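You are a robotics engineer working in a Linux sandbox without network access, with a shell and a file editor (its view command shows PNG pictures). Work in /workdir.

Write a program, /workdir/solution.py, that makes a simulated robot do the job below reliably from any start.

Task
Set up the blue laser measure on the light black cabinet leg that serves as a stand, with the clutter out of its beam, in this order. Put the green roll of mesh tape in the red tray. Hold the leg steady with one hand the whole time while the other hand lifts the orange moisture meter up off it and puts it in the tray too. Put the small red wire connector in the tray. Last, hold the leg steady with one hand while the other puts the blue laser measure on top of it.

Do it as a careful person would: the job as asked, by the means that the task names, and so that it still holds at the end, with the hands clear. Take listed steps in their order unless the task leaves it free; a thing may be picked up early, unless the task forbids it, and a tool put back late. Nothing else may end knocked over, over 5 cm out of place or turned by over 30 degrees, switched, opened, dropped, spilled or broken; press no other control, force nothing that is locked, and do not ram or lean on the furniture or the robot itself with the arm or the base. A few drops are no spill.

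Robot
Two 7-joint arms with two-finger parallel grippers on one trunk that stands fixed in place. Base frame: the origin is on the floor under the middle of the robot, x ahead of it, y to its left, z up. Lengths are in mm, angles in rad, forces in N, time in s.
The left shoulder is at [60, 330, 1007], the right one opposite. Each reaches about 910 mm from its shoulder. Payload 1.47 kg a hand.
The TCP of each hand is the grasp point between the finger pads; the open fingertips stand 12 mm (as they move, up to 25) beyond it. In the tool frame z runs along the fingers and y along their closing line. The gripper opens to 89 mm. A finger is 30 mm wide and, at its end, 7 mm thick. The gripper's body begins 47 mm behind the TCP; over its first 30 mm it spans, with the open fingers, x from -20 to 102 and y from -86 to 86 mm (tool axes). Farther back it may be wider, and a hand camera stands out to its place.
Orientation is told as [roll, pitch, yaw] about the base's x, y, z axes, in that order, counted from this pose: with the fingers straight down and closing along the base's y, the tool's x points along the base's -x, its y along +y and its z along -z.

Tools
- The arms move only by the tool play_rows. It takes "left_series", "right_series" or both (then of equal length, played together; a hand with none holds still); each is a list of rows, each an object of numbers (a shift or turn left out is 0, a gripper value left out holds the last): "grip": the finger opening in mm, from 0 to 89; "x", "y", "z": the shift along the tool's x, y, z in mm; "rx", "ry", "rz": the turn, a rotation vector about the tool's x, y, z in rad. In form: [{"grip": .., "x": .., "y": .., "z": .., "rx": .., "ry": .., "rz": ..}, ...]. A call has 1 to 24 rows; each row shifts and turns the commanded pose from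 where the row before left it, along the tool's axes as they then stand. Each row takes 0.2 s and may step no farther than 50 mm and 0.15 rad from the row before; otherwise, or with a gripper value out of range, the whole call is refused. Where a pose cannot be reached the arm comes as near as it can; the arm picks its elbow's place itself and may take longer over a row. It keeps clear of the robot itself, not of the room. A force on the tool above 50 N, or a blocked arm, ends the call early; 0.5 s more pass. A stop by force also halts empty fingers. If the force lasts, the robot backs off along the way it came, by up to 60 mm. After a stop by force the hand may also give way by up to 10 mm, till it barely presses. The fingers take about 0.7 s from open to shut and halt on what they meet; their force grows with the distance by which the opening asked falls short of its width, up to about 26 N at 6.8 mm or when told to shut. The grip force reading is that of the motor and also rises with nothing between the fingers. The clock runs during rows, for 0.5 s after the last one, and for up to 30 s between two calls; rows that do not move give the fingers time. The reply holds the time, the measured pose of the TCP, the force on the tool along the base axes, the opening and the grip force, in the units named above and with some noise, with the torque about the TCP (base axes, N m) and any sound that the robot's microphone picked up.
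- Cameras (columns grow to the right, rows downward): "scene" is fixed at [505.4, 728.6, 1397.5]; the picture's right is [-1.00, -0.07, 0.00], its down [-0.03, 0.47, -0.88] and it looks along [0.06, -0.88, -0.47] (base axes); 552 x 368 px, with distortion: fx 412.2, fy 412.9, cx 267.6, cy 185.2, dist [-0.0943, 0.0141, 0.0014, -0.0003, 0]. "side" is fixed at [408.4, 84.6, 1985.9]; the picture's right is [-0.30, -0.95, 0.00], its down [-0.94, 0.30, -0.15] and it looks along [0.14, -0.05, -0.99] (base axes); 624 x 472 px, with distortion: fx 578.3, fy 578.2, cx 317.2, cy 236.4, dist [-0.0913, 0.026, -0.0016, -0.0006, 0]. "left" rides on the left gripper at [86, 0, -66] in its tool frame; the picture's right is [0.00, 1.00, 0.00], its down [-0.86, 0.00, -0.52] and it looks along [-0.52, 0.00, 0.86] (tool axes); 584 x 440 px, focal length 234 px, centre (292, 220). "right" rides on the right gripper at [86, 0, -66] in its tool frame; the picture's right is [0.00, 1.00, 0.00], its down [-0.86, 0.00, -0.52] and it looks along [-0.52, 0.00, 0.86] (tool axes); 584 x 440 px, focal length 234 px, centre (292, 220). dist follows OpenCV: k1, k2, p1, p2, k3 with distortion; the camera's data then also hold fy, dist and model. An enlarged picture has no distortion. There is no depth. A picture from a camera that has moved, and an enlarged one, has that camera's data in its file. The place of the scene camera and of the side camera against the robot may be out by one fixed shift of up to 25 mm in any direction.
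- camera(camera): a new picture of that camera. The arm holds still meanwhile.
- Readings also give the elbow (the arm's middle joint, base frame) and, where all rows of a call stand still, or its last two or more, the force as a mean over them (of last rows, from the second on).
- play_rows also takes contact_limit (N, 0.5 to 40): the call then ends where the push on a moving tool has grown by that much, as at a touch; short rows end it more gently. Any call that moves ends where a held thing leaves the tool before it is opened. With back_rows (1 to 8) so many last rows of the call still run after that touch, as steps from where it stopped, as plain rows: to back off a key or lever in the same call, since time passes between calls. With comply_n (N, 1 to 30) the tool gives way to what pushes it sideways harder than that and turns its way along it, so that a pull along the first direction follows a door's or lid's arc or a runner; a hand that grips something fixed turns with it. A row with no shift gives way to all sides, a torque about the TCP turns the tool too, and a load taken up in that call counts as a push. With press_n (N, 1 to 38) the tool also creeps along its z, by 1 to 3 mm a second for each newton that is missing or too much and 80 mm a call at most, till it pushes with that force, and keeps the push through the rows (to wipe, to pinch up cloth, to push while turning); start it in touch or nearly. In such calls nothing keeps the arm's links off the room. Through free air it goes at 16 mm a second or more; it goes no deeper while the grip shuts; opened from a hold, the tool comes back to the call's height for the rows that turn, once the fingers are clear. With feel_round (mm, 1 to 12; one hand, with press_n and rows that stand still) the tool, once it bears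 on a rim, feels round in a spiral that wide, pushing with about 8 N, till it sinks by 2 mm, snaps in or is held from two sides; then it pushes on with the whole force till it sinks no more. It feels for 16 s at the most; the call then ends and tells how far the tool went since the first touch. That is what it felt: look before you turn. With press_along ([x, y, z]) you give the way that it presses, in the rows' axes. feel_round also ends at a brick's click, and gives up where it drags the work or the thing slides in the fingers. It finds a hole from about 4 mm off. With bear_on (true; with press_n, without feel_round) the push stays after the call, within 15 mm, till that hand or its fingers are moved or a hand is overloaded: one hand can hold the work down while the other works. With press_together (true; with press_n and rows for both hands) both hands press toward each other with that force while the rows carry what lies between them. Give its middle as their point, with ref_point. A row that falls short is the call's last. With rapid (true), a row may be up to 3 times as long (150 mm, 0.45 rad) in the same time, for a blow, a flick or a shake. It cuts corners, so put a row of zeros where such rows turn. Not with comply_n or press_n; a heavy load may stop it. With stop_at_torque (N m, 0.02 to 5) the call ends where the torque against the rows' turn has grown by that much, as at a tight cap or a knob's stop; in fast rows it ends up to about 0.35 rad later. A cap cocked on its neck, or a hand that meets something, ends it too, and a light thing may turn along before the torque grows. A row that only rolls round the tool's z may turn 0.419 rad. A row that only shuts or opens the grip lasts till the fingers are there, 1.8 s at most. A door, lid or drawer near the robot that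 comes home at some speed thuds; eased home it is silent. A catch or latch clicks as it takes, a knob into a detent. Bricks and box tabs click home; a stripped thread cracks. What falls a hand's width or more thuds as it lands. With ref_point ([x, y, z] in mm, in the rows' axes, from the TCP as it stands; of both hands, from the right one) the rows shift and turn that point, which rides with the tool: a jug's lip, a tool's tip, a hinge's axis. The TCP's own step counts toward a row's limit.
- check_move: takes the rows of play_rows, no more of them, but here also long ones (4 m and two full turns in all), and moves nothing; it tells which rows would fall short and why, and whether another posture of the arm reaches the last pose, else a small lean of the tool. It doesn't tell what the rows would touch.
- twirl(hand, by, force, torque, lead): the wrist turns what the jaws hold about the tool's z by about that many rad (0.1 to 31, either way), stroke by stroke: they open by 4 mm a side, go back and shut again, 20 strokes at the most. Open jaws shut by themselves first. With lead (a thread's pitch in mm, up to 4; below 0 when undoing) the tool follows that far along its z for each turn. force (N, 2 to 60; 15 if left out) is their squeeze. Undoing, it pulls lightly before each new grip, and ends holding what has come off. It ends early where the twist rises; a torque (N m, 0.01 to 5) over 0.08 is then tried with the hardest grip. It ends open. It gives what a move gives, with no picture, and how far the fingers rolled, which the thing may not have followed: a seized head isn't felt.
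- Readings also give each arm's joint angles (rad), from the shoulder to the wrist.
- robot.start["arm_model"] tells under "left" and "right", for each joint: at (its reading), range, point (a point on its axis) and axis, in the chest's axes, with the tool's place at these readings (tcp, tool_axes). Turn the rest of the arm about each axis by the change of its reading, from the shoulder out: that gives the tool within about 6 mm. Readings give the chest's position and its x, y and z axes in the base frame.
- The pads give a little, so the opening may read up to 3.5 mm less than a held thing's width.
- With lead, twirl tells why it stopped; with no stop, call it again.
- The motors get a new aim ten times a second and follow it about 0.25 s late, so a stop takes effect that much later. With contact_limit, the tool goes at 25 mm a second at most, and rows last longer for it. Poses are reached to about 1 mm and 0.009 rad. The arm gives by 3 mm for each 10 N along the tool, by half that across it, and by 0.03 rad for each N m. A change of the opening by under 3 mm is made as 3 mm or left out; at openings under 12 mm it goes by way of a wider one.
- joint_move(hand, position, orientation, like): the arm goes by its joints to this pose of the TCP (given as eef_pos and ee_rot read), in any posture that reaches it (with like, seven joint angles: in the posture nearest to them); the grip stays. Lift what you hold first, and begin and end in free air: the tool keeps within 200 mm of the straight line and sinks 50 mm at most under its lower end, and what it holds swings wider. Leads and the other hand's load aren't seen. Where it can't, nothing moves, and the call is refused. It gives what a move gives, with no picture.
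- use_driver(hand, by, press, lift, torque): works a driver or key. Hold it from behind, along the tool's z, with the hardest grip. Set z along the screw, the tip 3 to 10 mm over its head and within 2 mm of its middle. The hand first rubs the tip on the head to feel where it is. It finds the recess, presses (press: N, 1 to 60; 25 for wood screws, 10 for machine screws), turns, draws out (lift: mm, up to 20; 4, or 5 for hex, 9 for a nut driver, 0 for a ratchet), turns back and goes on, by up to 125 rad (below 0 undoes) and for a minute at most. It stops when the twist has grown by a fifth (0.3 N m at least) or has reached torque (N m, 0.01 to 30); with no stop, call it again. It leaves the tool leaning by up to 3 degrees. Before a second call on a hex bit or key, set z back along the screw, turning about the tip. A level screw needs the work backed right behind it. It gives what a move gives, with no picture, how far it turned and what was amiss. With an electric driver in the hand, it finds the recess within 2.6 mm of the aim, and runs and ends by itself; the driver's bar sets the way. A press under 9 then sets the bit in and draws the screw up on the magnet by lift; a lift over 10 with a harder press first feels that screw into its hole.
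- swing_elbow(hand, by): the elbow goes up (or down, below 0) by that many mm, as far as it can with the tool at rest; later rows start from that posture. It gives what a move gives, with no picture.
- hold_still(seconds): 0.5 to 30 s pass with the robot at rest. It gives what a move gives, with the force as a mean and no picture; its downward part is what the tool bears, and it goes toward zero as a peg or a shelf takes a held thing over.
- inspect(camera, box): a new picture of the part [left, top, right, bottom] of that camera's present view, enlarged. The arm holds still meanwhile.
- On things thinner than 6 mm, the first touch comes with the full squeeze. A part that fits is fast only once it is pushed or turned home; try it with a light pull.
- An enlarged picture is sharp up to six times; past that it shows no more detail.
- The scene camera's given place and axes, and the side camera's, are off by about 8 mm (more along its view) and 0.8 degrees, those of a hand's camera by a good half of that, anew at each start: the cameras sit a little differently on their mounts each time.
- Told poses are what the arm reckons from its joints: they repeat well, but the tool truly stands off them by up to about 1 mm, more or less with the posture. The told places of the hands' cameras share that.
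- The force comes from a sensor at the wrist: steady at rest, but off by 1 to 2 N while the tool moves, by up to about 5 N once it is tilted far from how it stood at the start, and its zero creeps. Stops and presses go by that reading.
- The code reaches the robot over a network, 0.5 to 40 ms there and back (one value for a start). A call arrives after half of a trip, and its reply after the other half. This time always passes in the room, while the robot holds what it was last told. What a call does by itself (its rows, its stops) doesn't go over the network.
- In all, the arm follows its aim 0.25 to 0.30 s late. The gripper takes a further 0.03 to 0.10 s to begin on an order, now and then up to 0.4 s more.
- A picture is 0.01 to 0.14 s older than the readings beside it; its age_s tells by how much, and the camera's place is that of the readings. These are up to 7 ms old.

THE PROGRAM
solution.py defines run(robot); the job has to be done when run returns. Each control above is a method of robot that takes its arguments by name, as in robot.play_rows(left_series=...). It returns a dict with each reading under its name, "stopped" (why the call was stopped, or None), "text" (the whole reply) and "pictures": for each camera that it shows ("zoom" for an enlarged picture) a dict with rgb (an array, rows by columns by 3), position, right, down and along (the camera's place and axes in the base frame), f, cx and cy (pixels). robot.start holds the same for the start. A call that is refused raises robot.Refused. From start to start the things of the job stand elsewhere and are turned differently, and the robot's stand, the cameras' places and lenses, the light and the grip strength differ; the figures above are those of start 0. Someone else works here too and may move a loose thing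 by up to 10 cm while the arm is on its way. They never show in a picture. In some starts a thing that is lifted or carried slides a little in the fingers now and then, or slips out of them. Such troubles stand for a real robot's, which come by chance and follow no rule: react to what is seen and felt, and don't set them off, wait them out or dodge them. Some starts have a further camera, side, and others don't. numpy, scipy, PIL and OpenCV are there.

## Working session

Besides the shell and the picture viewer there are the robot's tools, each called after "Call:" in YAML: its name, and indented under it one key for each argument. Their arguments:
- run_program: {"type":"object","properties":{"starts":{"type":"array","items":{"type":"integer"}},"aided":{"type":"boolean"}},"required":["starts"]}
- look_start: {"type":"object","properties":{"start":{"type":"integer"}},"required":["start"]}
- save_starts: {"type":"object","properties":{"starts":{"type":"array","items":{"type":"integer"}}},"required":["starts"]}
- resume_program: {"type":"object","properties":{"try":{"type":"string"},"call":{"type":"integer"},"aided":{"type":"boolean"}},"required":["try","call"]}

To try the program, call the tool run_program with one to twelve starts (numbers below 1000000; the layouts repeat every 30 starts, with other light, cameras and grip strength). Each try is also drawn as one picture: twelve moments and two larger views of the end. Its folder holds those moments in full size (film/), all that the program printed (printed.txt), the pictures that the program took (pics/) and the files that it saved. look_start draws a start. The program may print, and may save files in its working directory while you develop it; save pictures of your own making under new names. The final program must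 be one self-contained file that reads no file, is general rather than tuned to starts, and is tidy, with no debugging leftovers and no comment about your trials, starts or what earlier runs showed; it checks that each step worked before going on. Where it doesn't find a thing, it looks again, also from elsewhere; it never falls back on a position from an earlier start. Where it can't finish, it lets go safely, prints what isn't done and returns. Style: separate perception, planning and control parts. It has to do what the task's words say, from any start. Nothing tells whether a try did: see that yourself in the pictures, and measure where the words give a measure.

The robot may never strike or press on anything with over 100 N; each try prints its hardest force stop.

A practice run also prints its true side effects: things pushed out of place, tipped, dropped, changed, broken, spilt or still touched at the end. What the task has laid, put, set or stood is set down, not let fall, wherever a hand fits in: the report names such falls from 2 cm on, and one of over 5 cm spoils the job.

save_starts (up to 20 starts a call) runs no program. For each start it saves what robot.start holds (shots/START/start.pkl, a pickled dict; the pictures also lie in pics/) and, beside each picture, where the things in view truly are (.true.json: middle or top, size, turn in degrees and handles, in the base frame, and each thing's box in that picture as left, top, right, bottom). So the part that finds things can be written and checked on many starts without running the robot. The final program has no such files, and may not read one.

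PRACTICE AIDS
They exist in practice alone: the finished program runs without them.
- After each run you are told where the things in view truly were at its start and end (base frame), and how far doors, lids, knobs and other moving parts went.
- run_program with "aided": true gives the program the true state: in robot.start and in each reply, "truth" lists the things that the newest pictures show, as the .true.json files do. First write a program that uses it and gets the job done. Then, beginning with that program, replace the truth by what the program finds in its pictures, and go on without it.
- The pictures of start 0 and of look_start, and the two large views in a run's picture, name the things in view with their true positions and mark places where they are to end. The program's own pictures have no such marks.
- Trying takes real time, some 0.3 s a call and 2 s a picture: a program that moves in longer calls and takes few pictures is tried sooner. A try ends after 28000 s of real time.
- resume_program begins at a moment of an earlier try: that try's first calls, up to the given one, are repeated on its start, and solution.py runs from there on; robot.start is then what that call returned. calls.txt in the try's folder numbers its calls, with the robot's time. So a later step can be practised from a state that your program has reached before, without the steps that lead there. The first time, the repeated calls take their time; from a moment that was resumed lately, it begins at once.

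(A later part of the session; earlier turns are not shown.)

View /workdir/v/show.png

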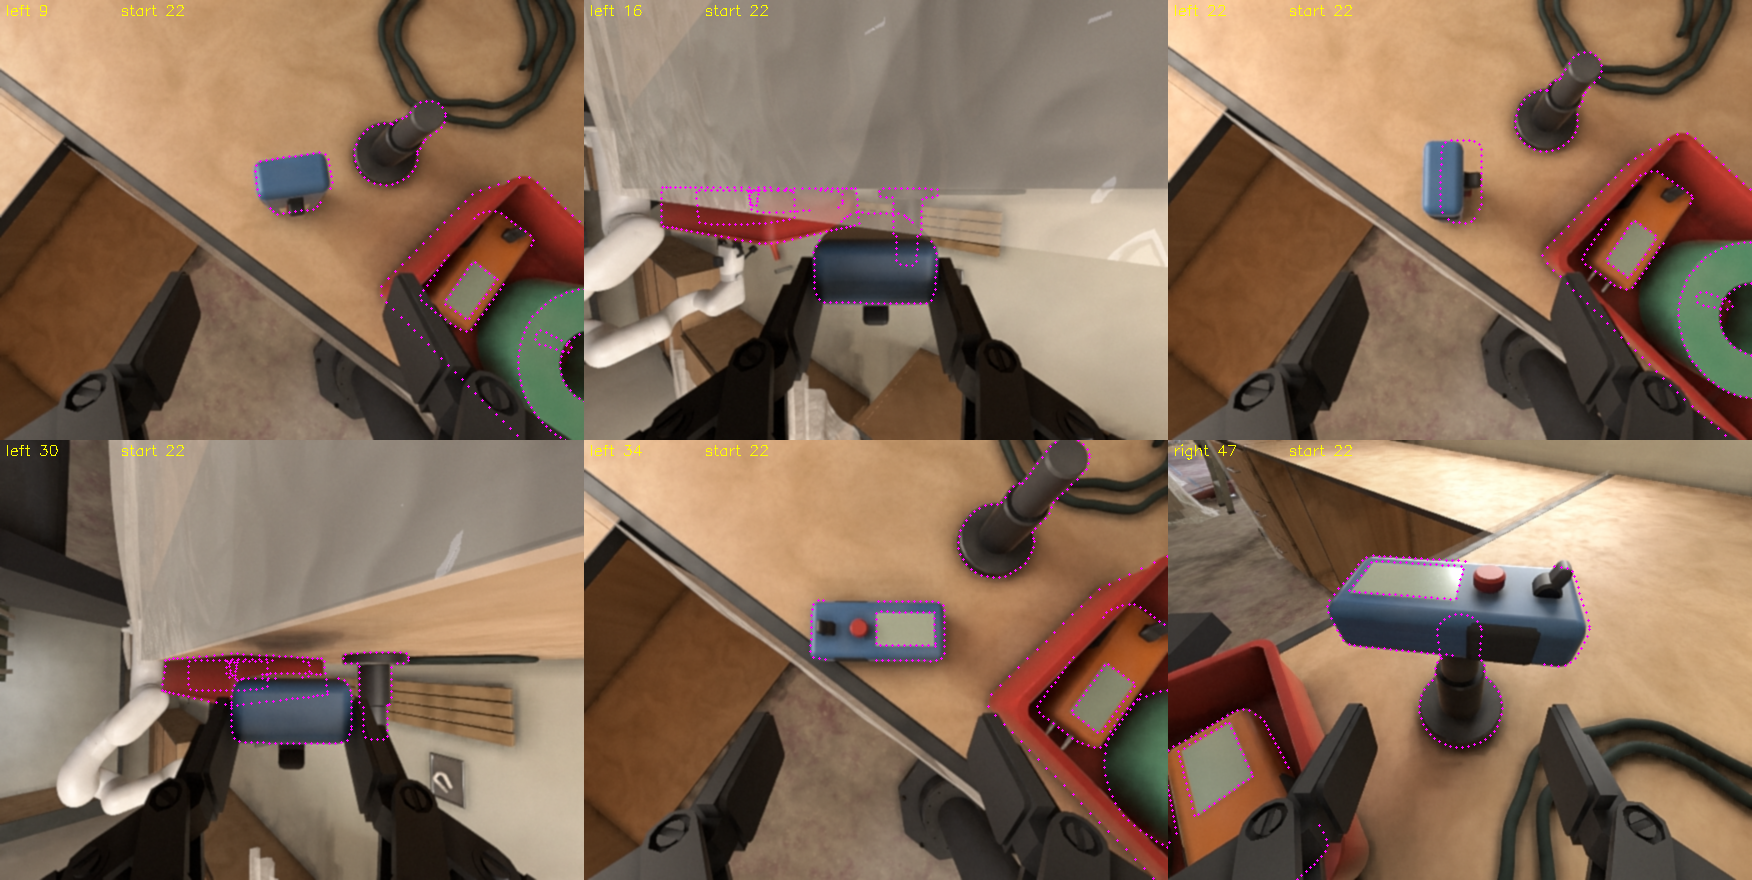

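```bash
cd /workdir; wc -l src/*.py; cat src/f_task.py
```

```text
   361 src/a_geometry.py
   501 src/b_perception.py
   136 src/c_arm.py
   862 src/d_plan.py
    52 src/dev_hooks.py
   103 src/e_control.py
   715 src/f_task.py
  2730 total


# ======================================================================================
# The task
# ======================================================================================

class Setback(Exception):
    """Something went wrong; the step starts again from a fresh look."""


class Moved(Setback):
    """A thing is not where the plan has it."""


class Unfinished(Exception):
    """A step can't be done."""


def displacement(thing, before, after):
    """How far the parts of a thing have moved, leaving out the turn of a round one."""
    distance, angle = apart(before, after)
    if thing.round:
        angle = length(after[:3, 2] - before[:3, 2])
    return distance + angle * thing.radius


class Lookout:
    """Keeps the model of the room in step with what the cameras show.

    doubts tells how far each thing's place may be off, lost holds the things that are not
    where the model has them, fallen those that have slipped, and load is the thing in a hand.
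    """

    def __init__(self, driver):
        start = driver.readings
        chest = pose_of(start["chest position"], np.array(start["chest axes"]).T)
        self.driver = driver
        self.room = Room({hand: Arm(start["arm_model"][hand], chest) for hand in HANDS})
        self.mounts = {camera: np.zeros(6) for camera in start["pictures"]}
        self.fixed_cameras = [camera for camera in start["pictures"] if camera not in HANDS]
        self.doubts = {}
        self.lost = set()
        self.fallen = set()
        self.load = None

    def now(self):
        """The room with the arms where they stand."""
        driver = self.driver
        for hand, arm in self.room.arms.items():
            joints, _ = arm.solve(driver.tool(hand)[None], driver.joints(hand)[None], rounds=3)
            self.room.stances[hand] = joints[0], driver.gap(hand)
        return self.room

    def shoot(self, camera, picture=None):
        room, load = self.now(), self.load
        things = dict(room.poses)
        if load:
            things[load.thing] = self.driver.tool(load.hand) @ load.held
        bodies = np.vstack([room.body(hand) for hand in HANDS if hand != camera])
        gap = self.driver.gap(camera) if camera in HANDS else None
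        picture = picture or self.driver.picture(camera)
        shot = Shot(camera, picture, self.mounts, gap, bodies, things, room.bench)
        keep_shot(self, shot, picture)  #DEV
        return shot

    def shoot_fixed(self):
        return [self.shoot(camera) for camera in self.fixed_cameras]

    def take_stock(self, shots):
        """Find the large things and the bench, and correct the cameras' mounts on them."""
        room = self.room
        for thing in (TRAY, METER, TAPE, LASER):
            if thing not in room.poses:
                rests = [(LEG_TOP if thing is METER else BENCH_TOP, UPRIGHT)]
                found = filter(None, (find(thing, [shot], rests) for shot in shots))
                best = max(found, default=None,
                           key=lambda one: merit(one) + 0.3 * (one.shots[0].camera != "scene"))
                room.poses.update({thing: best.pose} if best else {})
        if METER in room.poses and LEG not in room.poses:
            room.poses[LEG] = LEG.standing(*room.poses[METER][:2, 3], BENCH_TOP)
        for sighting in align_cameras(shots, room.poses.items()):
            room.poses[sighting.shape] = sighting.pose
        bench = find_bench(shots, room.poses.items())
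        room.bench = room.bench if bench is None else bench
        note('bench', room.bench[:2, 3], np.degrees(heading(room.bench[:, 0])), {c: m * [1, 1, 1, 57.3, 57.3, 57.3] for c, m in self.mounts.items()})  #DEV

    def over_tray(self, pose, margin=0.0):
        tray = self.room.poses.get(TRAY)
        return tray is not None and from_box((invert(tray) @ pose)[:3, 3], *TRAY_INSIDE) < margin

    def seek(self, thing, shots):
        """The best sighting of a thing anywhere in these pictures, or None."""
        poses = self.room.poses
        bearers = {BENCH_TOP: None}
        if TRAY in poses and thing in (TAPE, METER, LASER):
            bearers[TRAY_FLOOR] = TRAY
        if LEG in poses and thing in (METER, LASER):
            bearers[LEG_TOP] = LEG
        if TAPE in poses and thing in self.fallen - {TAPE}:
            bearers[poses[TAPE][2, 3] + TAPE.size[2] / 2] = TAPE

        def allowed(pose):
            bearer = bearers[min(bearers, key=lambda level: abs(level - thing.foot(pose)))]
            if bearer in (LEG, TAPE):
                return length((pose - poses[bearer])[:2, 3]) < (130 if bearer is LEG else 80)
            return (self.room.over_bench(pose[None, :3, 3], -15)[0]
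                    and (TRAY_FLOOR not in bearers or self.over_tray(pose) == (bearer is TRAY)))

        attitudes = ATTITUDES[thing] if thing in self.fallen or thing is CONNECTOR else [UPRIGHT]
        known = {one: pose for one, pose in poses.items()
                 if thing is CONNECTOR and one in (TRAY, LASER, METER, TAPE)}
        close = all(shot.camera in HANDS for shot in shots)
        found = find(thing, shots, list(itertools.product(bearers, attitudes)), known, allowed,
                     may_lean=close and thing in self.fallen - {CONNECTOR})
        note_sight(self, 'spot', thing, shots, found)  #DEV
        return found

    def spot(self, thing, shots):
        """Look for a thing all over these pictures; tells whether it was found."""
        found = self.seek(thing, shots)
        if found is not None:
            self.record(found)
        return found is not None

    def record(self, sighting):
        """Note where a thing is seen; what lies in the tray goes with it."""
        poses, thing, pose = self.room.poses, sighting.shape, sighting.pose
        if thing is TRAY and TRAY in poses:
            pose = pose @ turn(z=np.pi * (pose[:3, 0] @ poses[TRAY][:3, 0] < 0))
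            if displacement(TRAY, poses[TRAY], pose) > 15:
                for one in [one for one in poses if one is not TRAY and self.over_tray(poses[one])]:
                    self.expect(one, pose @ invert(poses[TRAY]) @ poses[one])
        poses[thing], self.doubts[thing] = pose, doubt(sighting)
        self.lost.discard(thing)

    def expect(self, thing, pose):
        """Note where a thing should be after it was handled."""
        self.room.poses[thing], self.doubts[thing] = pose, np.inf
        self.lost.discard(thing)

    def observe(self, shots):
        """Check the things against these pictures; gives those that are seen."""
        poses, seen = self.room.poses, set()
        for thing in list(poses):
            if thing is CONNECTOR and self.over_tray(poses[thing]):
                continue
            sighting = refit(thing, poses[thing], shots)
            if sighting.in_view < 0.15:
                continue
            note_sight(self, 'fit', thing, shots, sighting)  #DEV
            close = shots[0].camera in HANDS
            clear_view = sighting.in_view > 0.45 and doubt(sighting) < (4 if close else 10)
            rival = clear_view and sighting.support < (0.72 if close else 0.5) and self.seek(
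                thing, shots)
            if rival and (sighting.support < 0.38 or merit(rival) > sighting.support + 0.15):
                seen.add(thing)
                self.record(rival)
            elif sighting.support > 0.38:
                seen.add(thing)
                moved = displacement(thing, poses[thing], sighting.pose)
                if sighting.in_view > 0.3 and sighting.support > 0.45 and doubt(sighting) < max(
                        1.3 * self.doubts.get(thing, 2.5), moved / 2.5):
                    self.record(sighting)
            elif clear_view:
                self.lost.add(thing)
        self.lost -= seen
        return seen

    def weigh_up_load(self, shot):
        """Measure how the held thing lies in the hand."""
        load = self.load
        held = None if load.thing is CONNECTOR else find_in_hand(load.thing, shot, load.held)
        if held is not None:
            load.held = held
            shot.things[load.thing] = shot.tool @ held

    def lose_load(self):
        """Note that the held thing has fallen, somewhere under the hand."""
        load, self.load = self.load, None
        x, y, _ = (self.driver.tool(load.hand) @ load.held)[:3, 3]
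        self.expect(load.thing, load.thing.standing(x, y, BENCH_TOP))
        self.lost.add(load.thing)
        self.fallen.add(load.thing)


class Hands:
    """The moves of the hands, each checked as it goes.

    hold is the grasp of the hand that steadies the leg; trails are the ways the hands came in.
    """

    def __init__(self, driver, lookout):
        self.driver, self.lookout, self.room = driver, lookout, lookout.room
        self.hold = None
        self.trails = {hand: [] for hand in HANDS}

    def space(self, hand):
        return Workspace(self.lookout.now(), hand)

    def free(self):
        return [hand for hand in HANDS if not (self.hold and self.hold.hand == hand)]

    def travel(self, hand, joints):
        """Move an empty hand through free air; tells whether there was a way."""
        space = self.space(hand)
        if apart(self.driver.tool(hand), space.arm.tool(joints))[0] < 5 and np.allclose(
                space.joints, joints, atol=0.15):
            return True
        stops = plan_travel(space, space.joints, joints, space.gap)
        note('no way') if stops is None else None  #DEV
        for stop in stops or ():
            self.trails[hand] = []
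            stopped = self.driver.swing(hand, space.arm, stop)
            if stopped:
                raise Setback(f"the {hand} arm was stopped: {stopped}")
        return stops is not None

    def park(self, *hands):
        for hand in hands:
            home = home_joints(self.room.arms[hand], hand)
            if not self.travel(hand, home):
                self.back_out(hand)
            if self.travel(hand, home):
                self.driver.set_gap(hand, OPEN)

    def view(self, hand, point, unlike=()):
        """Bring a hand's camera to a view of a point; gives its azimuth, or None."""
        views = [view for view in plan_views(self.space(hand), point)
                 if all(abs(wrap(view.azimuth - azimuth)) > 0.9 for azimuth in unlike)]
        for view in views[:4]:
            if self.travel(hand, view.joints):
                self.driver.set_gap(hand, OPEN)
                return view.azimuth
        return None

    def follow(self, hand, waypoints, **options):
        for waypoint in waypoints:
            stopped = self.driver.glide(hand, waypoint, **options)
            distance, angle = apart(self.driver.tool(hand), waypoint)
            if stopped or distance > 6 or angle > 0.06:
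                raise Setback(f"the {hand} hand was stopped: {stopped or 'it fell short'}")

    def back_out(self, hand):
        """Take an empty hand out from among the things."""
        space = self.space(hand)
        way = plan_way_out(space, space.joints, space.gap, 80)
        trail, self.trails[hand] = self.trails[hand], []
        if way is None:
            note('escape')  #DEV
            for waypoint in plan_escape(space, trail[::-1]):
                self.driver.glide(hand, waypoint, step=5, contact_limit=8)
        else:
            for waypoint in way.waypoints:
                self.driver.glide(hand, waypoint, step=12)

    def watch(self, hand, thing, planned):
        """Check by the hand's camera that all stands as planned; gives the thing's small shift."""
        lookout, poses = self.lookout, self.room.poses
        for _ in range(2):
            lookout.observe([lookout.shoot(hand)])
            moved = [one for one, pose in planned.items()
                     if displacement(one, pose, poses[one]) > (8 if one is thing else 14)]
            moved += [thing] * (thing in lookout.lost)
            if not moved:
                if thing.round:
                    return shift(*(poses[thing] - planned[thing])[:3, 3])
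                return poses[thing] @ invert(planned[thing])
            self.driver.pause(0.6)
        raise Moved(f"the {moved[0].name} is not where it was")

    def approach(self, grasp, way_in, thing, planned):
        """Bring the fingers to a thing, following it with the camera on the way."""
        hand, driver = grasp.hand, self.driver
        driver.set_gap(hand, grasp.opening)
        if not self.travel(hand, way_in.path[-1]):
            raise Setback(f"there is no way to the {thing.name}")
        way = way_in.waypoints[::-1] + [grasp.tool]
        if apart(*way[-2:])[0] > 50:
            way.insert(-1, blend(*way[-2:], 0.5))
        for waypoint in way[1:]:
            moved = self.watch(hand, thing, planned)
            self.trails[hand].append(driver.tool(hand))
            self.follow(hand, [moved @ waypoint], step=8, contact_limit=5)
        moved = self.watch(hand, thing, planned)
        if apart(moved @ grasp.tool, driver.tool(hand))[0] > 2:
            self.follow(hand, [moved @ grasp.tool], step=3, contact_limit=5)
        return moved

    def take_hold(self, hold, planned):
        moved = self.approach(hold, hold.way_in, LEG, planned)
        hold.way_out.tools = moved @ hold.way_out.tools
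        gap = self.driver.squeeze(hold.hand, hold.width)
        if abs(gap - hold.width) > 9:
            self.driver.let_go(hold.hand, hold.opening)
            raise Setback("the fingers missed the leg")
        self.hold = hold

    def release_hold(self):
        hold, self.hold = self.hold, None
        if hold:
            self.driver.let_go(hold.hand, hold.opening)
            self.back_out(hold.hand)
            self.lookout.observe([self.lookout.shoot(hold.hand)])
            self.park(hold.hand)

    def pick(self, plan, thing, planned):
        grasp, hand = plan.grasp, plan.grasp.hand
        self.approach(grasp, plan.way_in, thing, planned)
        gap = self.driver.squeeze(hand, grasp.width)
        note('gripped', thing.name, gap, grasp.width)  #DEV
        if not -8 < gap - grasp.width < (8 if thing.round else 3):
            self.driver.let_go(hand, grasp.opening)
            self.lookout.lost.add(thing)
            self.lookout.fallen.update({thing} & {CONNECTOR})
            raise Setback(f"the fingers missed the {thing.name}")
        self.lookout.load = SimpleNamespace(hand=hand, thing=thing, held=grasp.held, width=gap,
                                            origin=self.room.poses.pop(thing))
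        self.trails[hand] = []
        off = self.driver.tool(hand) @ invert(grasp.tool)
        try:
            self.convey([off @ pose for pose in plan.lift.waypoints], step=5, contact_limit=15)
        except Setback:
            if not (plan.lift.slides and self.lookout.load):
                raise
< truncated lines 334-391 >
...ing.name} down")

    def deliver(self, targets):
        """Set the load down on a target by touch, let go and back out."""
        load, driver = self.lookout.load, self.driver
        hand, thing = load.hand, load.thing
        delivery = self.bring_over(targets)
        down = delivery.tool
        over = shift(z=driver.tool(hand)[2, 3] - down[2, 3]) @ down
        self.convey([over], step=8)
        touched = (driver.glide(hand, shift(z=6) @ down, step=5, contact_limit=3.5)
                   or driver.glide(hand, shift(z=0 if delivery.short else -5) @ down, step=1.5,
                                   contact_limit=2.5))
        self.check_grip()
        note('set down', bool(touched), (driver.tool(hand) - down)[:3, 3])  #DEV
        if touched and driver.tool(hand)[2, 3] - down[2, 3] > 12:
            self.convey([over], step=8)
            raise Setback(f"the {thing.name} met something on the way down")
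        driver.let_go(hand, delivery.opening)
        self.lookout.load = None
        self.lookout.expect(thing, delivery.target)
        off = shift(*(driver.tool(hand) - delivery.way_out.tools[0])[:3, 3])
        self.follow(hand, [off @ waypoint for waypoint in delivery.way_out.waypoints], step=12)

    def put_aside(self):
        """Set the load down on the free bench."""
        load = self.lookout.load
        self.deliver(lambda room, thing, _: bench_targets(
            Workspace(room.imagined({thing: load.origin}), load.hand), thing))

    def put_down_here(self):
        """Lower the load till something bears it, and let go."""
        load, driver = self.lookout.load, self.driver
        tool = driver.tool(load.hand)
        drop = load.thing.foot(tool @ load.held) - BENCH_TOP + 3
        driver.glide(load.hand, shift(z=-drop) @ tool, step=4, contact_limit=3)
        driver.let_go(load.hand, load.width + 14)
        self.lookout.lose_load()
        self.back_out(load.hand)

    def drag(self, plan, thing, planned):
        """Slide a thing over the bench with the fingertips on its top."""
        hand, driver = plan.touch.hand, self.driver
        above = self.approach(plan.touch, plan.way_in, thing, planned) @ plan.touch.tool
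        if not driver.glide(hand, shift(z=-14) @ above, step=1.5, contact_limit=3):
            raise Setback(f"the fingertips missed the {thing.name}")
        start = driver.tool(hand)
        driver.press_through(hand, subdivided([start, plan.slide @ start], 7, 1)[1:], -UP, 4)
        self.trails[hand] = []
        slide = shift(*(driver.tool(hand) - start)[:2, 3])
        self.lookout.expect(thing, slide @ self.room.poses[thing])
        driver.glide(hand, shift(z=9) @ driver.tool(hand), step=4)
        self.back_out(hand)


# A plan that costs more than fair is worth bringing the thing nearer first.
STEPS = (SimpleNamespace(thing=TAPE, goal=TRAY, steadied=False, fair=5.0),
         SimpleNamespace(thing=METER, goal=TRAY, steadied=True, fair=6.5),
         SimpleNamespace(thing=CONNECTOR, goal=TRAY, steadied=False, fair=5.5),
         SimpleNamespace(thing=LASER, goal=LEG, steadied=True, fair=4.5))


def described(step):
    return f"put the {step.thing.name} {'in' if step.goal is TRAY else 'on'} the {step.goal.name}"


class Job:
    """The steps of the job, and what is done when one goes wrong."""

    ATTEMPTS = 15
    HEADROOM = 8.0

    def __init__(self, robot):
        self.driver = Driver(robot)
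        self.lookout = Lookout(self.driver)
        self.hands = Hands(self.driver, self.lookout)
        self.room = self.lookout.room
        self.tape_ends = (-1, 1)

    def find_bearings(self):
        """Find the bench from where the hands start, turning their cameras about if need be."""
        driver, lookout = self.driver, self.lookout
        shots = [lookout.shoot(*pair) for pair in driver.readings["pictures"].items()]
        lookout.take_stock(shots)
        for spin in (turn(y=0.4), turn(z=0.7), turn(z=-1.4)):
            if self.room.bench is not None:
                break
            for hand in HANDS:
                driver.glide(hand, driver.tool(hand) @ spin)
                shots.append(lookout.shoot(hand))
            lookout.take_stock(shots)
        if self.room.bench is None:
            raise Unfinished("the bench can't be found")

    def survey(self):
        """Look over the bench with each hand's camera from two sides."""
        room, lookout, hands = self.room, self.lookout, self.hands
        middle = carry(room.bench, np.array([[-270.0, 190, 30]]))[0]
        hands.park(*HANDS)
        shots = lookout.shoot_fixed()
        for hand in HANDS:
            azimuths = []
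            for _ in range(2):
                azimuth = hands.view(hand, middle, azimuths)
                if azimuth is not None:
                    azimuths.append(azimuth)
                    shots.append(lookout.shoot(hand))
            hands.park(hand)
        lookout.take_stock(shots)
        close = [shot for shot in shots if shot.camera in HANDS] or shots
        lookout.observe(close)
        if not lookout.spot(CONNECTOR, close):
            lookout.spot(CONNECTOR, shots)
        room.clutter = find_clutter(shots, room.poses.items(), room.bench)
        note_clutter(room)  #DEV

    def look_for(self, thing, spots):
        """View these places one after another till a thing is found; tells whether it is."""
        room, lookout, hands = self.room, self.lookout, self.hands
        azimuths = []
        for spot in spots:
            for hand in sorted(hands.free(), key=lambda h: length(spot - room.arms[h].shoulder)):
                hands.park(*set(hands.free()) - {hand})
                azimuth = hands.view(hand, spot, azimuths[-1:])
                if azimuth is not None:
                    azimuths.append(azimuth)
                    shot = lookout.shoot(hand)
                    if lookout.spot(thing, [shot]):
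                        lookout.observe([shot])
                        return True
                    break
        return False

    def search(self, thing):
        """Find a thing with a hand's camera: where it should be, and then all over the bench."""
        room, lookout = self.room, self.lookout
        last = room.poses.get(thing)
        for views in (1, 3) if last is not None else ():
            if self.look_for(thing, [last[:3, 3]] * views):
                return
            lookout.fallen.update({thing} - {TRAY, LEG})
        if lookout.spot(thing, lookout.shoot_fixed()):
            if self.look_for(thing, [room.poses[thing][:3, 3]] * 2):
                return
        if self.look_for(thing, carry(room.bench, corners((-380, -620, -150), (170, 400), (0,)))):
            return
        if thing is CONNECTOR and last is not None and lookout.over_tray(last, margin=40):
            # It fell at the tray and is nowhere outside it; red on red doesn't show.
            lookout.expect(thing, thing.standing(*room.poses[TRAY][:2, 3], TRAY_FLOOR))
        elif self.hands.hold:
            self.hands.release_hold()
            self.search(thing)
        else:
            room.poses.pop(thing, None)
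            raise Unfinished(f"the {thing.name} can't be found")

    def locate(self, *things):
        for thing in things:
            if thing in self.lookout.lost or thing not in self.room.poses:
                self.search(thing)

    def is_done(self, step):
        poses, thing = self.room.poses, step.thing
        if thing not in poses or step.goal not in poses or thing in self.lookout.lost:
            return False
        pose = invert(poses[step.goal]) @ poses[thing]
        if step.goal is LEG:
            return (length(pose[:2, 3]) < 14 and pose[2, 2] > 0.99
                    and abs(thing.foot(poses[thing]) - LEG_TOP) < 5)
        leaves_room = thing is not TAPE or abs(pose[0, 3]) > 34 or self.is_done(STEPS[1])
        return (from_box(carry(pose, thing.skin), *TRAY_INSIDE).max() < 8
                and thing.foot(poses[thing]) < TRAY_FLOOR + 8 and leaves_room)

    def targets(self, step):
        """The function that gives the places for the step's thing."""
        hold = self.hands.hold
        if step.goal is TRAY:
            return functools.partial(tray_targets, ends=self.tape_ends)
        if hold is None:
            return leg_targets
        return lambda room, thing, attitude: sparing(hold, thing, leg_targets(room, thing, attitude))

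    def plan_step(self, step, room):
        """The best plan for a step; for a device that can't go on the leg as it lies, a turn."""
        thing, hands = step.thing, self.hands
        attitude = resting_attitude(thing, room.poses[thing])
        if step.goal is LEG and attitude is not UPRIGHT:
            return plan_righting(room, thing, hands.free())
        targets = self.targets(step)(room, thing, attitude)
        planner = plan_steadied if step.steadied and not hands.hold else plan_alone
        middle = (room.poses[thing] + room.poses[step.goal])[:3, 3] / 2
        best = None
        for hand in sorted(hands.free(), key=lambda h: length(middle - room.arms[h].shoulder)):
            best = cheapest([best, planner(Workspace(room, hand), thing, targets)])
            if best and best.cost < (4.2 if best.hold else 2.5):
                break
        return best

    def choose_tape_end(self):
        """Give the tape the end of the tray that suits it and the meter best."""
        room, costs = self.lookout.now().lowered(self.HEADROOM), {}
        for end in (-1, 1):
            self.tape_ends = (end,)
            after = room.imagined({TAPE: room.poses[TRAY] @ shift(45 * end, 0, -1)})
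            tape, meter = self.plan_step(STEPS[0], room), self.plan_step(STEPS[1], after)
            costs[end] = (min(tape.cost, 7) if tape else 8) + (meter.cost if meter else 20)
        self.tape_ends = (min(costs, key=costs.get),)
        note('tape end', costs)  #DEV

    @contextlib.contextmanager
    def trying(self, grasp):
        """Make a grasp less attractive if it goes wrong."""
        try:
            yield
        except Setback as setback:
            self.room.mishaps[grasp.hand, grasp.kind] += not isinstance(setback, Moved)
            raise

    def is_worth_it(self, detour, plan):
        if plan is None:
            return detour.then is not None or not self.hands.hold
        return detour.cost < plan.cost + 2 and detour.then.cost < plan.cost - 0.8

    def relocate(self, detour, thing, planned):
        if hasattr(detour, "touch"):
            self.hands.drag(detour, thing, planned)
        else:
            with self.trying(detour.grasp):
                self.hands.pick(detour, thing, planned)
                self.hands.deliver(lambda *_: detour.targets)
        self.search(thing)

    def carry_out(self, plan, step, planned):
        lookout, hands, thing, hand = self.lookout, self.hands, step.thing, plan.grasp.hand
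        if plan.hold:
            with self.trying(plan.hold):
                hands.take_hold(plan.hold, planned)
        with self.trying(plan.grasp):
            hands.pick(plan, thing, planned)
            hands.deliver(self.targets(step))
        if thing not in lookout.observe([lookout.shoot(hand)]) and thing is not CONNECTOR:
            lookout.lost.add(thing)
            lookout.fallen.add(thing)

    def attempt(self, step):
        """Do a step, or bring its thing to a better place for it."""
        hands, thing = self.hands, step.thing
        room, planned = self.lookout.now(), dict(self.room.poses)
        wary = room.lowered(self.HEADROOM)
        plan = self.plan_step(step, wary) or self.plan_step(step, room)
        note_plan(plan)  #DEV
        if hasattr(plan, "targets"):
            return self.relocate(plan, thing, planned)
        if (plan is None or plan.cost > step.fair) and planned[thing][2, 3] < LEG_TOP:
            detour = plan_relocation(wary, thing, hands.free(),
                                     functools.partial(self.plan_step, step), step.fair)
            note_plan(detour)  #DEV
            if detour and self.is_worth_it(detour, plan):
                return self.relocate(detour, thing, planned)
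        if plan is not None:
            return self.carry_out(plan, step, planned)
        if hands.hold:
            return hands.release_hold()
        raise Unfinished(f"the hands can't get at the {thing.name}")

    def recover(self):
        """Set down what a hand holds, and take the working hands out from among the things."""
        hands = self.hands
        if self.lookout.load:
            thing = self.lookout.load.thing
            hands.put_aside()
            self.lookout.lost.add(thing)
        for hand in hands.free():
            space = hands.space(hand)
            if hands.trails[hand] or space.clearance(space.joints[None], space.gap) < 12:
                hands.back_out(hand)

    def accomplish(self, step):
        """Work at a step till it is seen to be done and the leg is let go again."""
        hands, lookout = self.hands, self.lookout
        for _ in range(self.ATTEMPTS + 1):
            try:
                self.recover()
                self.locate(step.goal, step.thing, *[LEG] * step.steadied)
                hands.park(*hands.free())
                if self.is_done(step):
                    hands.release_hold()
                    self.locate(step.thing)
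                if self.is_done(step):
                    return
                lookout.observe(lookout.shoot_fixed())
                self.locate(step.goal, step.thing, *[LEG] * step.steadied)
                hands.park(*hands.free())
                self.attempt(step)
            except Setback as setback:
                print(f"Trying again to {described(step)}: {setback}")
                note('SETBACK', setback)  #DEV
        raise Unfinished("it went wrong too often")

    def do(self):
        self.find_bearings()
        self.survey()
        self.locate(TRAY, TAPE, METER, LEG)
        self.hands.park(*HANDS)
        self.choose_tape_end()
        for step in STEPS:
            note('=====', step.thing.name)  #DEV
            self.accomplish(step)

    def give_up(self):
        """Set down what is held, let go of the leg and draw the arms in."""
        hands, lookout = self.hands, self.lookout
        if self.room.bench is None:
            return
        for action in (self.recover, lambda: lookout.load and hands.put_down_here(),
                       hands.release_hold, lambda: hands.park(*HANDS)):
            with contextlib.suppress(Setback, self.driver.robot.Refused):
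                action()


def run(robot):
    start_trace(robot)  #DEV
    job = Job(robot)
    try:
        job.do()
    except (Setback, Unfinished, robot.Refused) as reason:
        print("Stopping:", reason)
        note('STOP', reason)  #DEV
        job.give_up()
    undone = [step for step in STEPS if not job.is_done(step)]
    for step in undone:
        print("Not done:", described(step))
    if not undone:
        print("All four steps are done.")
```

```bash
cd /workdir; sed -n 330,395p src/f_task.py; cat src/e_control.py
```

```text
        start = driver.tool(load.hand)
        for stroke in range(30):
            tool = driver.tool(load.hand)
            if (tool - start)[:3, 3] @ front > 20:
                return
            pivot = shift(*((tool @ load.held)[:3, 3] - 0.9 * load.thing.radius * front))
            angles = 0.12 * (-1) ** stroke * np.sin(np.arange(1, 7) * np.pi / 6)
            driver.press_through(load.hand, [pivot @ turn(z=angle) @ invert(pivot) @ tool
                                             for angle in angles], front, min(35, 26 + 2 * stroke))
            self.check_grip()
        self.put_down_here()
        raise Setback(f"the {load.thing.name} is stuck")

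    def convey(self, waypoints, **options):
        """Move the loaded hand, and check that the load is still in it."""
        try:
            self.follow(self.lookout.load.hand, waypoints, **options)
        finally:
            self.check_grip()

    def check_grip(self):
        load = self.lookout.load
        if self.driver.gap(load.hand) < 0.5 * load.width:
            self.lookout.lose_load()
            raise Setback(f"the {load.thing.name} slipped out of the fingers")

    def look_past_load(self):
        shot = self.lookout.shoot(self.lookout.load.hand)
        self.lookout.weigh_up_load(shot)
        self.lookout.observe([shot])

    def bring_over(self, targets):
        """Carry the load to just over a target, as often as it takes; gives the delivery."""
        load, driver, poses = self.lookout.load, self.driver, self.room.poses
        hand, thing = load.hand, load.thing
        self.look_past_load()
        for _ in range(4):
            space, held, planned = self.space(hand), load.held, dict(poses)
            places = targets(self.room, thing, resting_attitude(thing, driver.tool(hand) @ held))
            plan = functools.partial(plan_delivery, space, space.joints, thing, held, space.gap,
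                                     places)
            delivery = plan(tries=6) or plan(tries=12, thorough=True)
            if delivery is None:
                break
            note('delivery', delivery.cost, 'short', delivery.short, 'cl', delivery.carry.clearance, delivery.target[:3, 3])  #DEV
            self.convey(delivery.carry.waypoints[:-1])
            self.look_past_load()
            if displacement(thing, held, load.held) < 7 and all(
                    displacement(one, pose, poses[one]) < 4 for one, pose in planned.items()
                    if length((pose - delivery.target)[:2, 3]) < one.radius + 150):
                delivery.tool = delivery.tool @ held @ invert(load.held)
                return delivery
        raise Setback(f"there is no way to set the {thing.name} down")

    def deliver(self, targets):
        """Set the load down on a target by touch, let go and back out."""
        load, driver = self.lookout.load, self.driver
        hand, thing = load.hand, load.thing
        delivery = self.bring_over(targets)
        down = delivery.tool
        over = shift(z=driver.tool(hand)[2, 3] - down[2, 3]) @ down
        self.convey([over], step=8)
        touched = (driver.glide(hand, shift(z=6) @ down, step=5, contact_limit=3.5)
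                   or driver.glide(hand, shift(z=0 if delivery.short else -5) @ down, step=1.5,
                                   contact_limit=2.5))
        self.check_grip()


# ======================================================================================
# Control
# ======================================================================================

FINGERS_DOWN = np.diag([-1.0, 1.0, -1.0])


class Driver:
    """The robot's controls in terms of poses, and its latest readings.

    Each move gives the reason why it stopped early, or None.
    """

    def __init__(self, robot):
        self.robot = robot
        self.readings = dict(robot.start)

    def tool(self, hand):
        spin = Rotation.from_euler("xyz", self.readings[hand + "_ee_rot"]).as_matrix()
        return pose_of(self.readings[hand + "_eef_pos"], spin @ FINGERS_DOWN)

    def joints(self, hand):
        return np.array(self.readings[hand + "_joint angles"], float)

    def gap(self, hand):
        return float(np.clip(self.readings[hand + "_finger_gap"], 0, OPEN))

    def picture(self, camera):
        return self.robot.camera(camera=camera)["pictures"][camera]

    def command(self, control, **arguments):
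        reply = getattr(self.robot, control)(**arguments)
        self.readings.update(reply)
        trace_call(self, control, arguments, reply)  #DEV
        return reply["stopped"]

    def pause(self, seconds):
        self.command("hold_still", seconds=seconds)

    def pass_through(self, hand, poses, **options):
        """Take the tool through these poses, one row each."""
        rows = []
        for start, end in zip([self.tool(hand)] + list(poses), poses):
            step = invert(start) @ end
            values = np.r_[step[:3, 3], Rotation.from_matrix(step[:3, :3]).as_rotvec()]
            rows.append(dict(zip(("x", "y", "z", "rx", "ry", "rz"), values.tolist())))
        for first in range(0, len(rows), 24):
            series = {hand + "_series": rows[first:first + 24]}
            stopped = self.command("play_rows", **series, **options)
            if stopped:
                return stopped
        return None

    def glide(self, hand, goal, step=30.0, **options):
        """Move the tool straight to a pose; long steps start and end gently."""
        start = self.tool(hand)
        distance, angle = apart(start, goal)
        if distance < 0.7 and angle < 0.006:
            return None
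        count = int(np.ceil(max(distance / step, angle / min(0.13, step / 200))))
        shares = np.r_[0.3, 0.7, np.ones(count - 1), 0.7, 0.3] if step > 8 else np.ones(count)
        return self.pass_through(hand, blend(start, goal, np.cumsum(shares) / shares.sum()), **options)

    def swing(self, hand, arm, joints):
        """Move an arm by its joints, or along the same way by rows where that is refused."""
        tool = arm.tool(joints)
        angles = Rotation.from_matrix(tool[:3, :3] @ FINGERS_DOWN).as_euler("xyz")
        try:
            return self.command("joint_move", hand=hand, position=tool[:3, 3].tolist(),
                                orientation=angles.tolist(), like=joints.tolist())
        except self.robot.Refused as refusal:  #DEV
            note('REFUSED', refusal)  #DEV
            way = list(arm.tool(np.linspace(self.joints(hand), joints, 12)[1:]))  #DEV
            return self.pass_through(hand, subdivided([self.tool(hand)] + way, 35, 0.13)[1:])  #DEV
        except self.robot.Refused:
            way = list(arm.tool(np.linspace(self.joints(hand), joints, 12)[1:]))
            return self.pass_through(hand, subdivided([self.tool(hand)] + way, 35, 0.13)[1:])

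    def grip(self, hand, *gaps):
        """Take the fingers through these openings."""
        rows = [{"grip": float(np.clip(gap, 0, OPEN))} for gap in gaps]
        return self.command("play_rows", **{hand + "_series": rows})

    def set_gap(self, hand, gap):
        if abs(self.gap(hand) - gap) > 2.5:
            self.grip(hand, gap)

    def squeeze(self, hand, width):
        """Close on something of about this width, slowly where the pads meet it."""
        self.grip(hand, *np.arange(min(self.gap(hand) - 3, width + 15), width - 7, -3), 0)
        return self.gap(hand)

    def let_go(self, hand, opening):
        """Open the fingers, slowly at first."""
        gap = self.gap(hand)
        self.grip(hand, *np.arange(gap + 1, min(opening - 3, gap + 14), 3), opening)

    def press_through(self, hand, poses, direction, force):
        """Take the tool through these poses while it presses in a direction."""
        return self.pass_through(hand, poses, press_n=force,
                                 press_along=(direction @ self.tool(hand)[:3, :3]).tolist())
```

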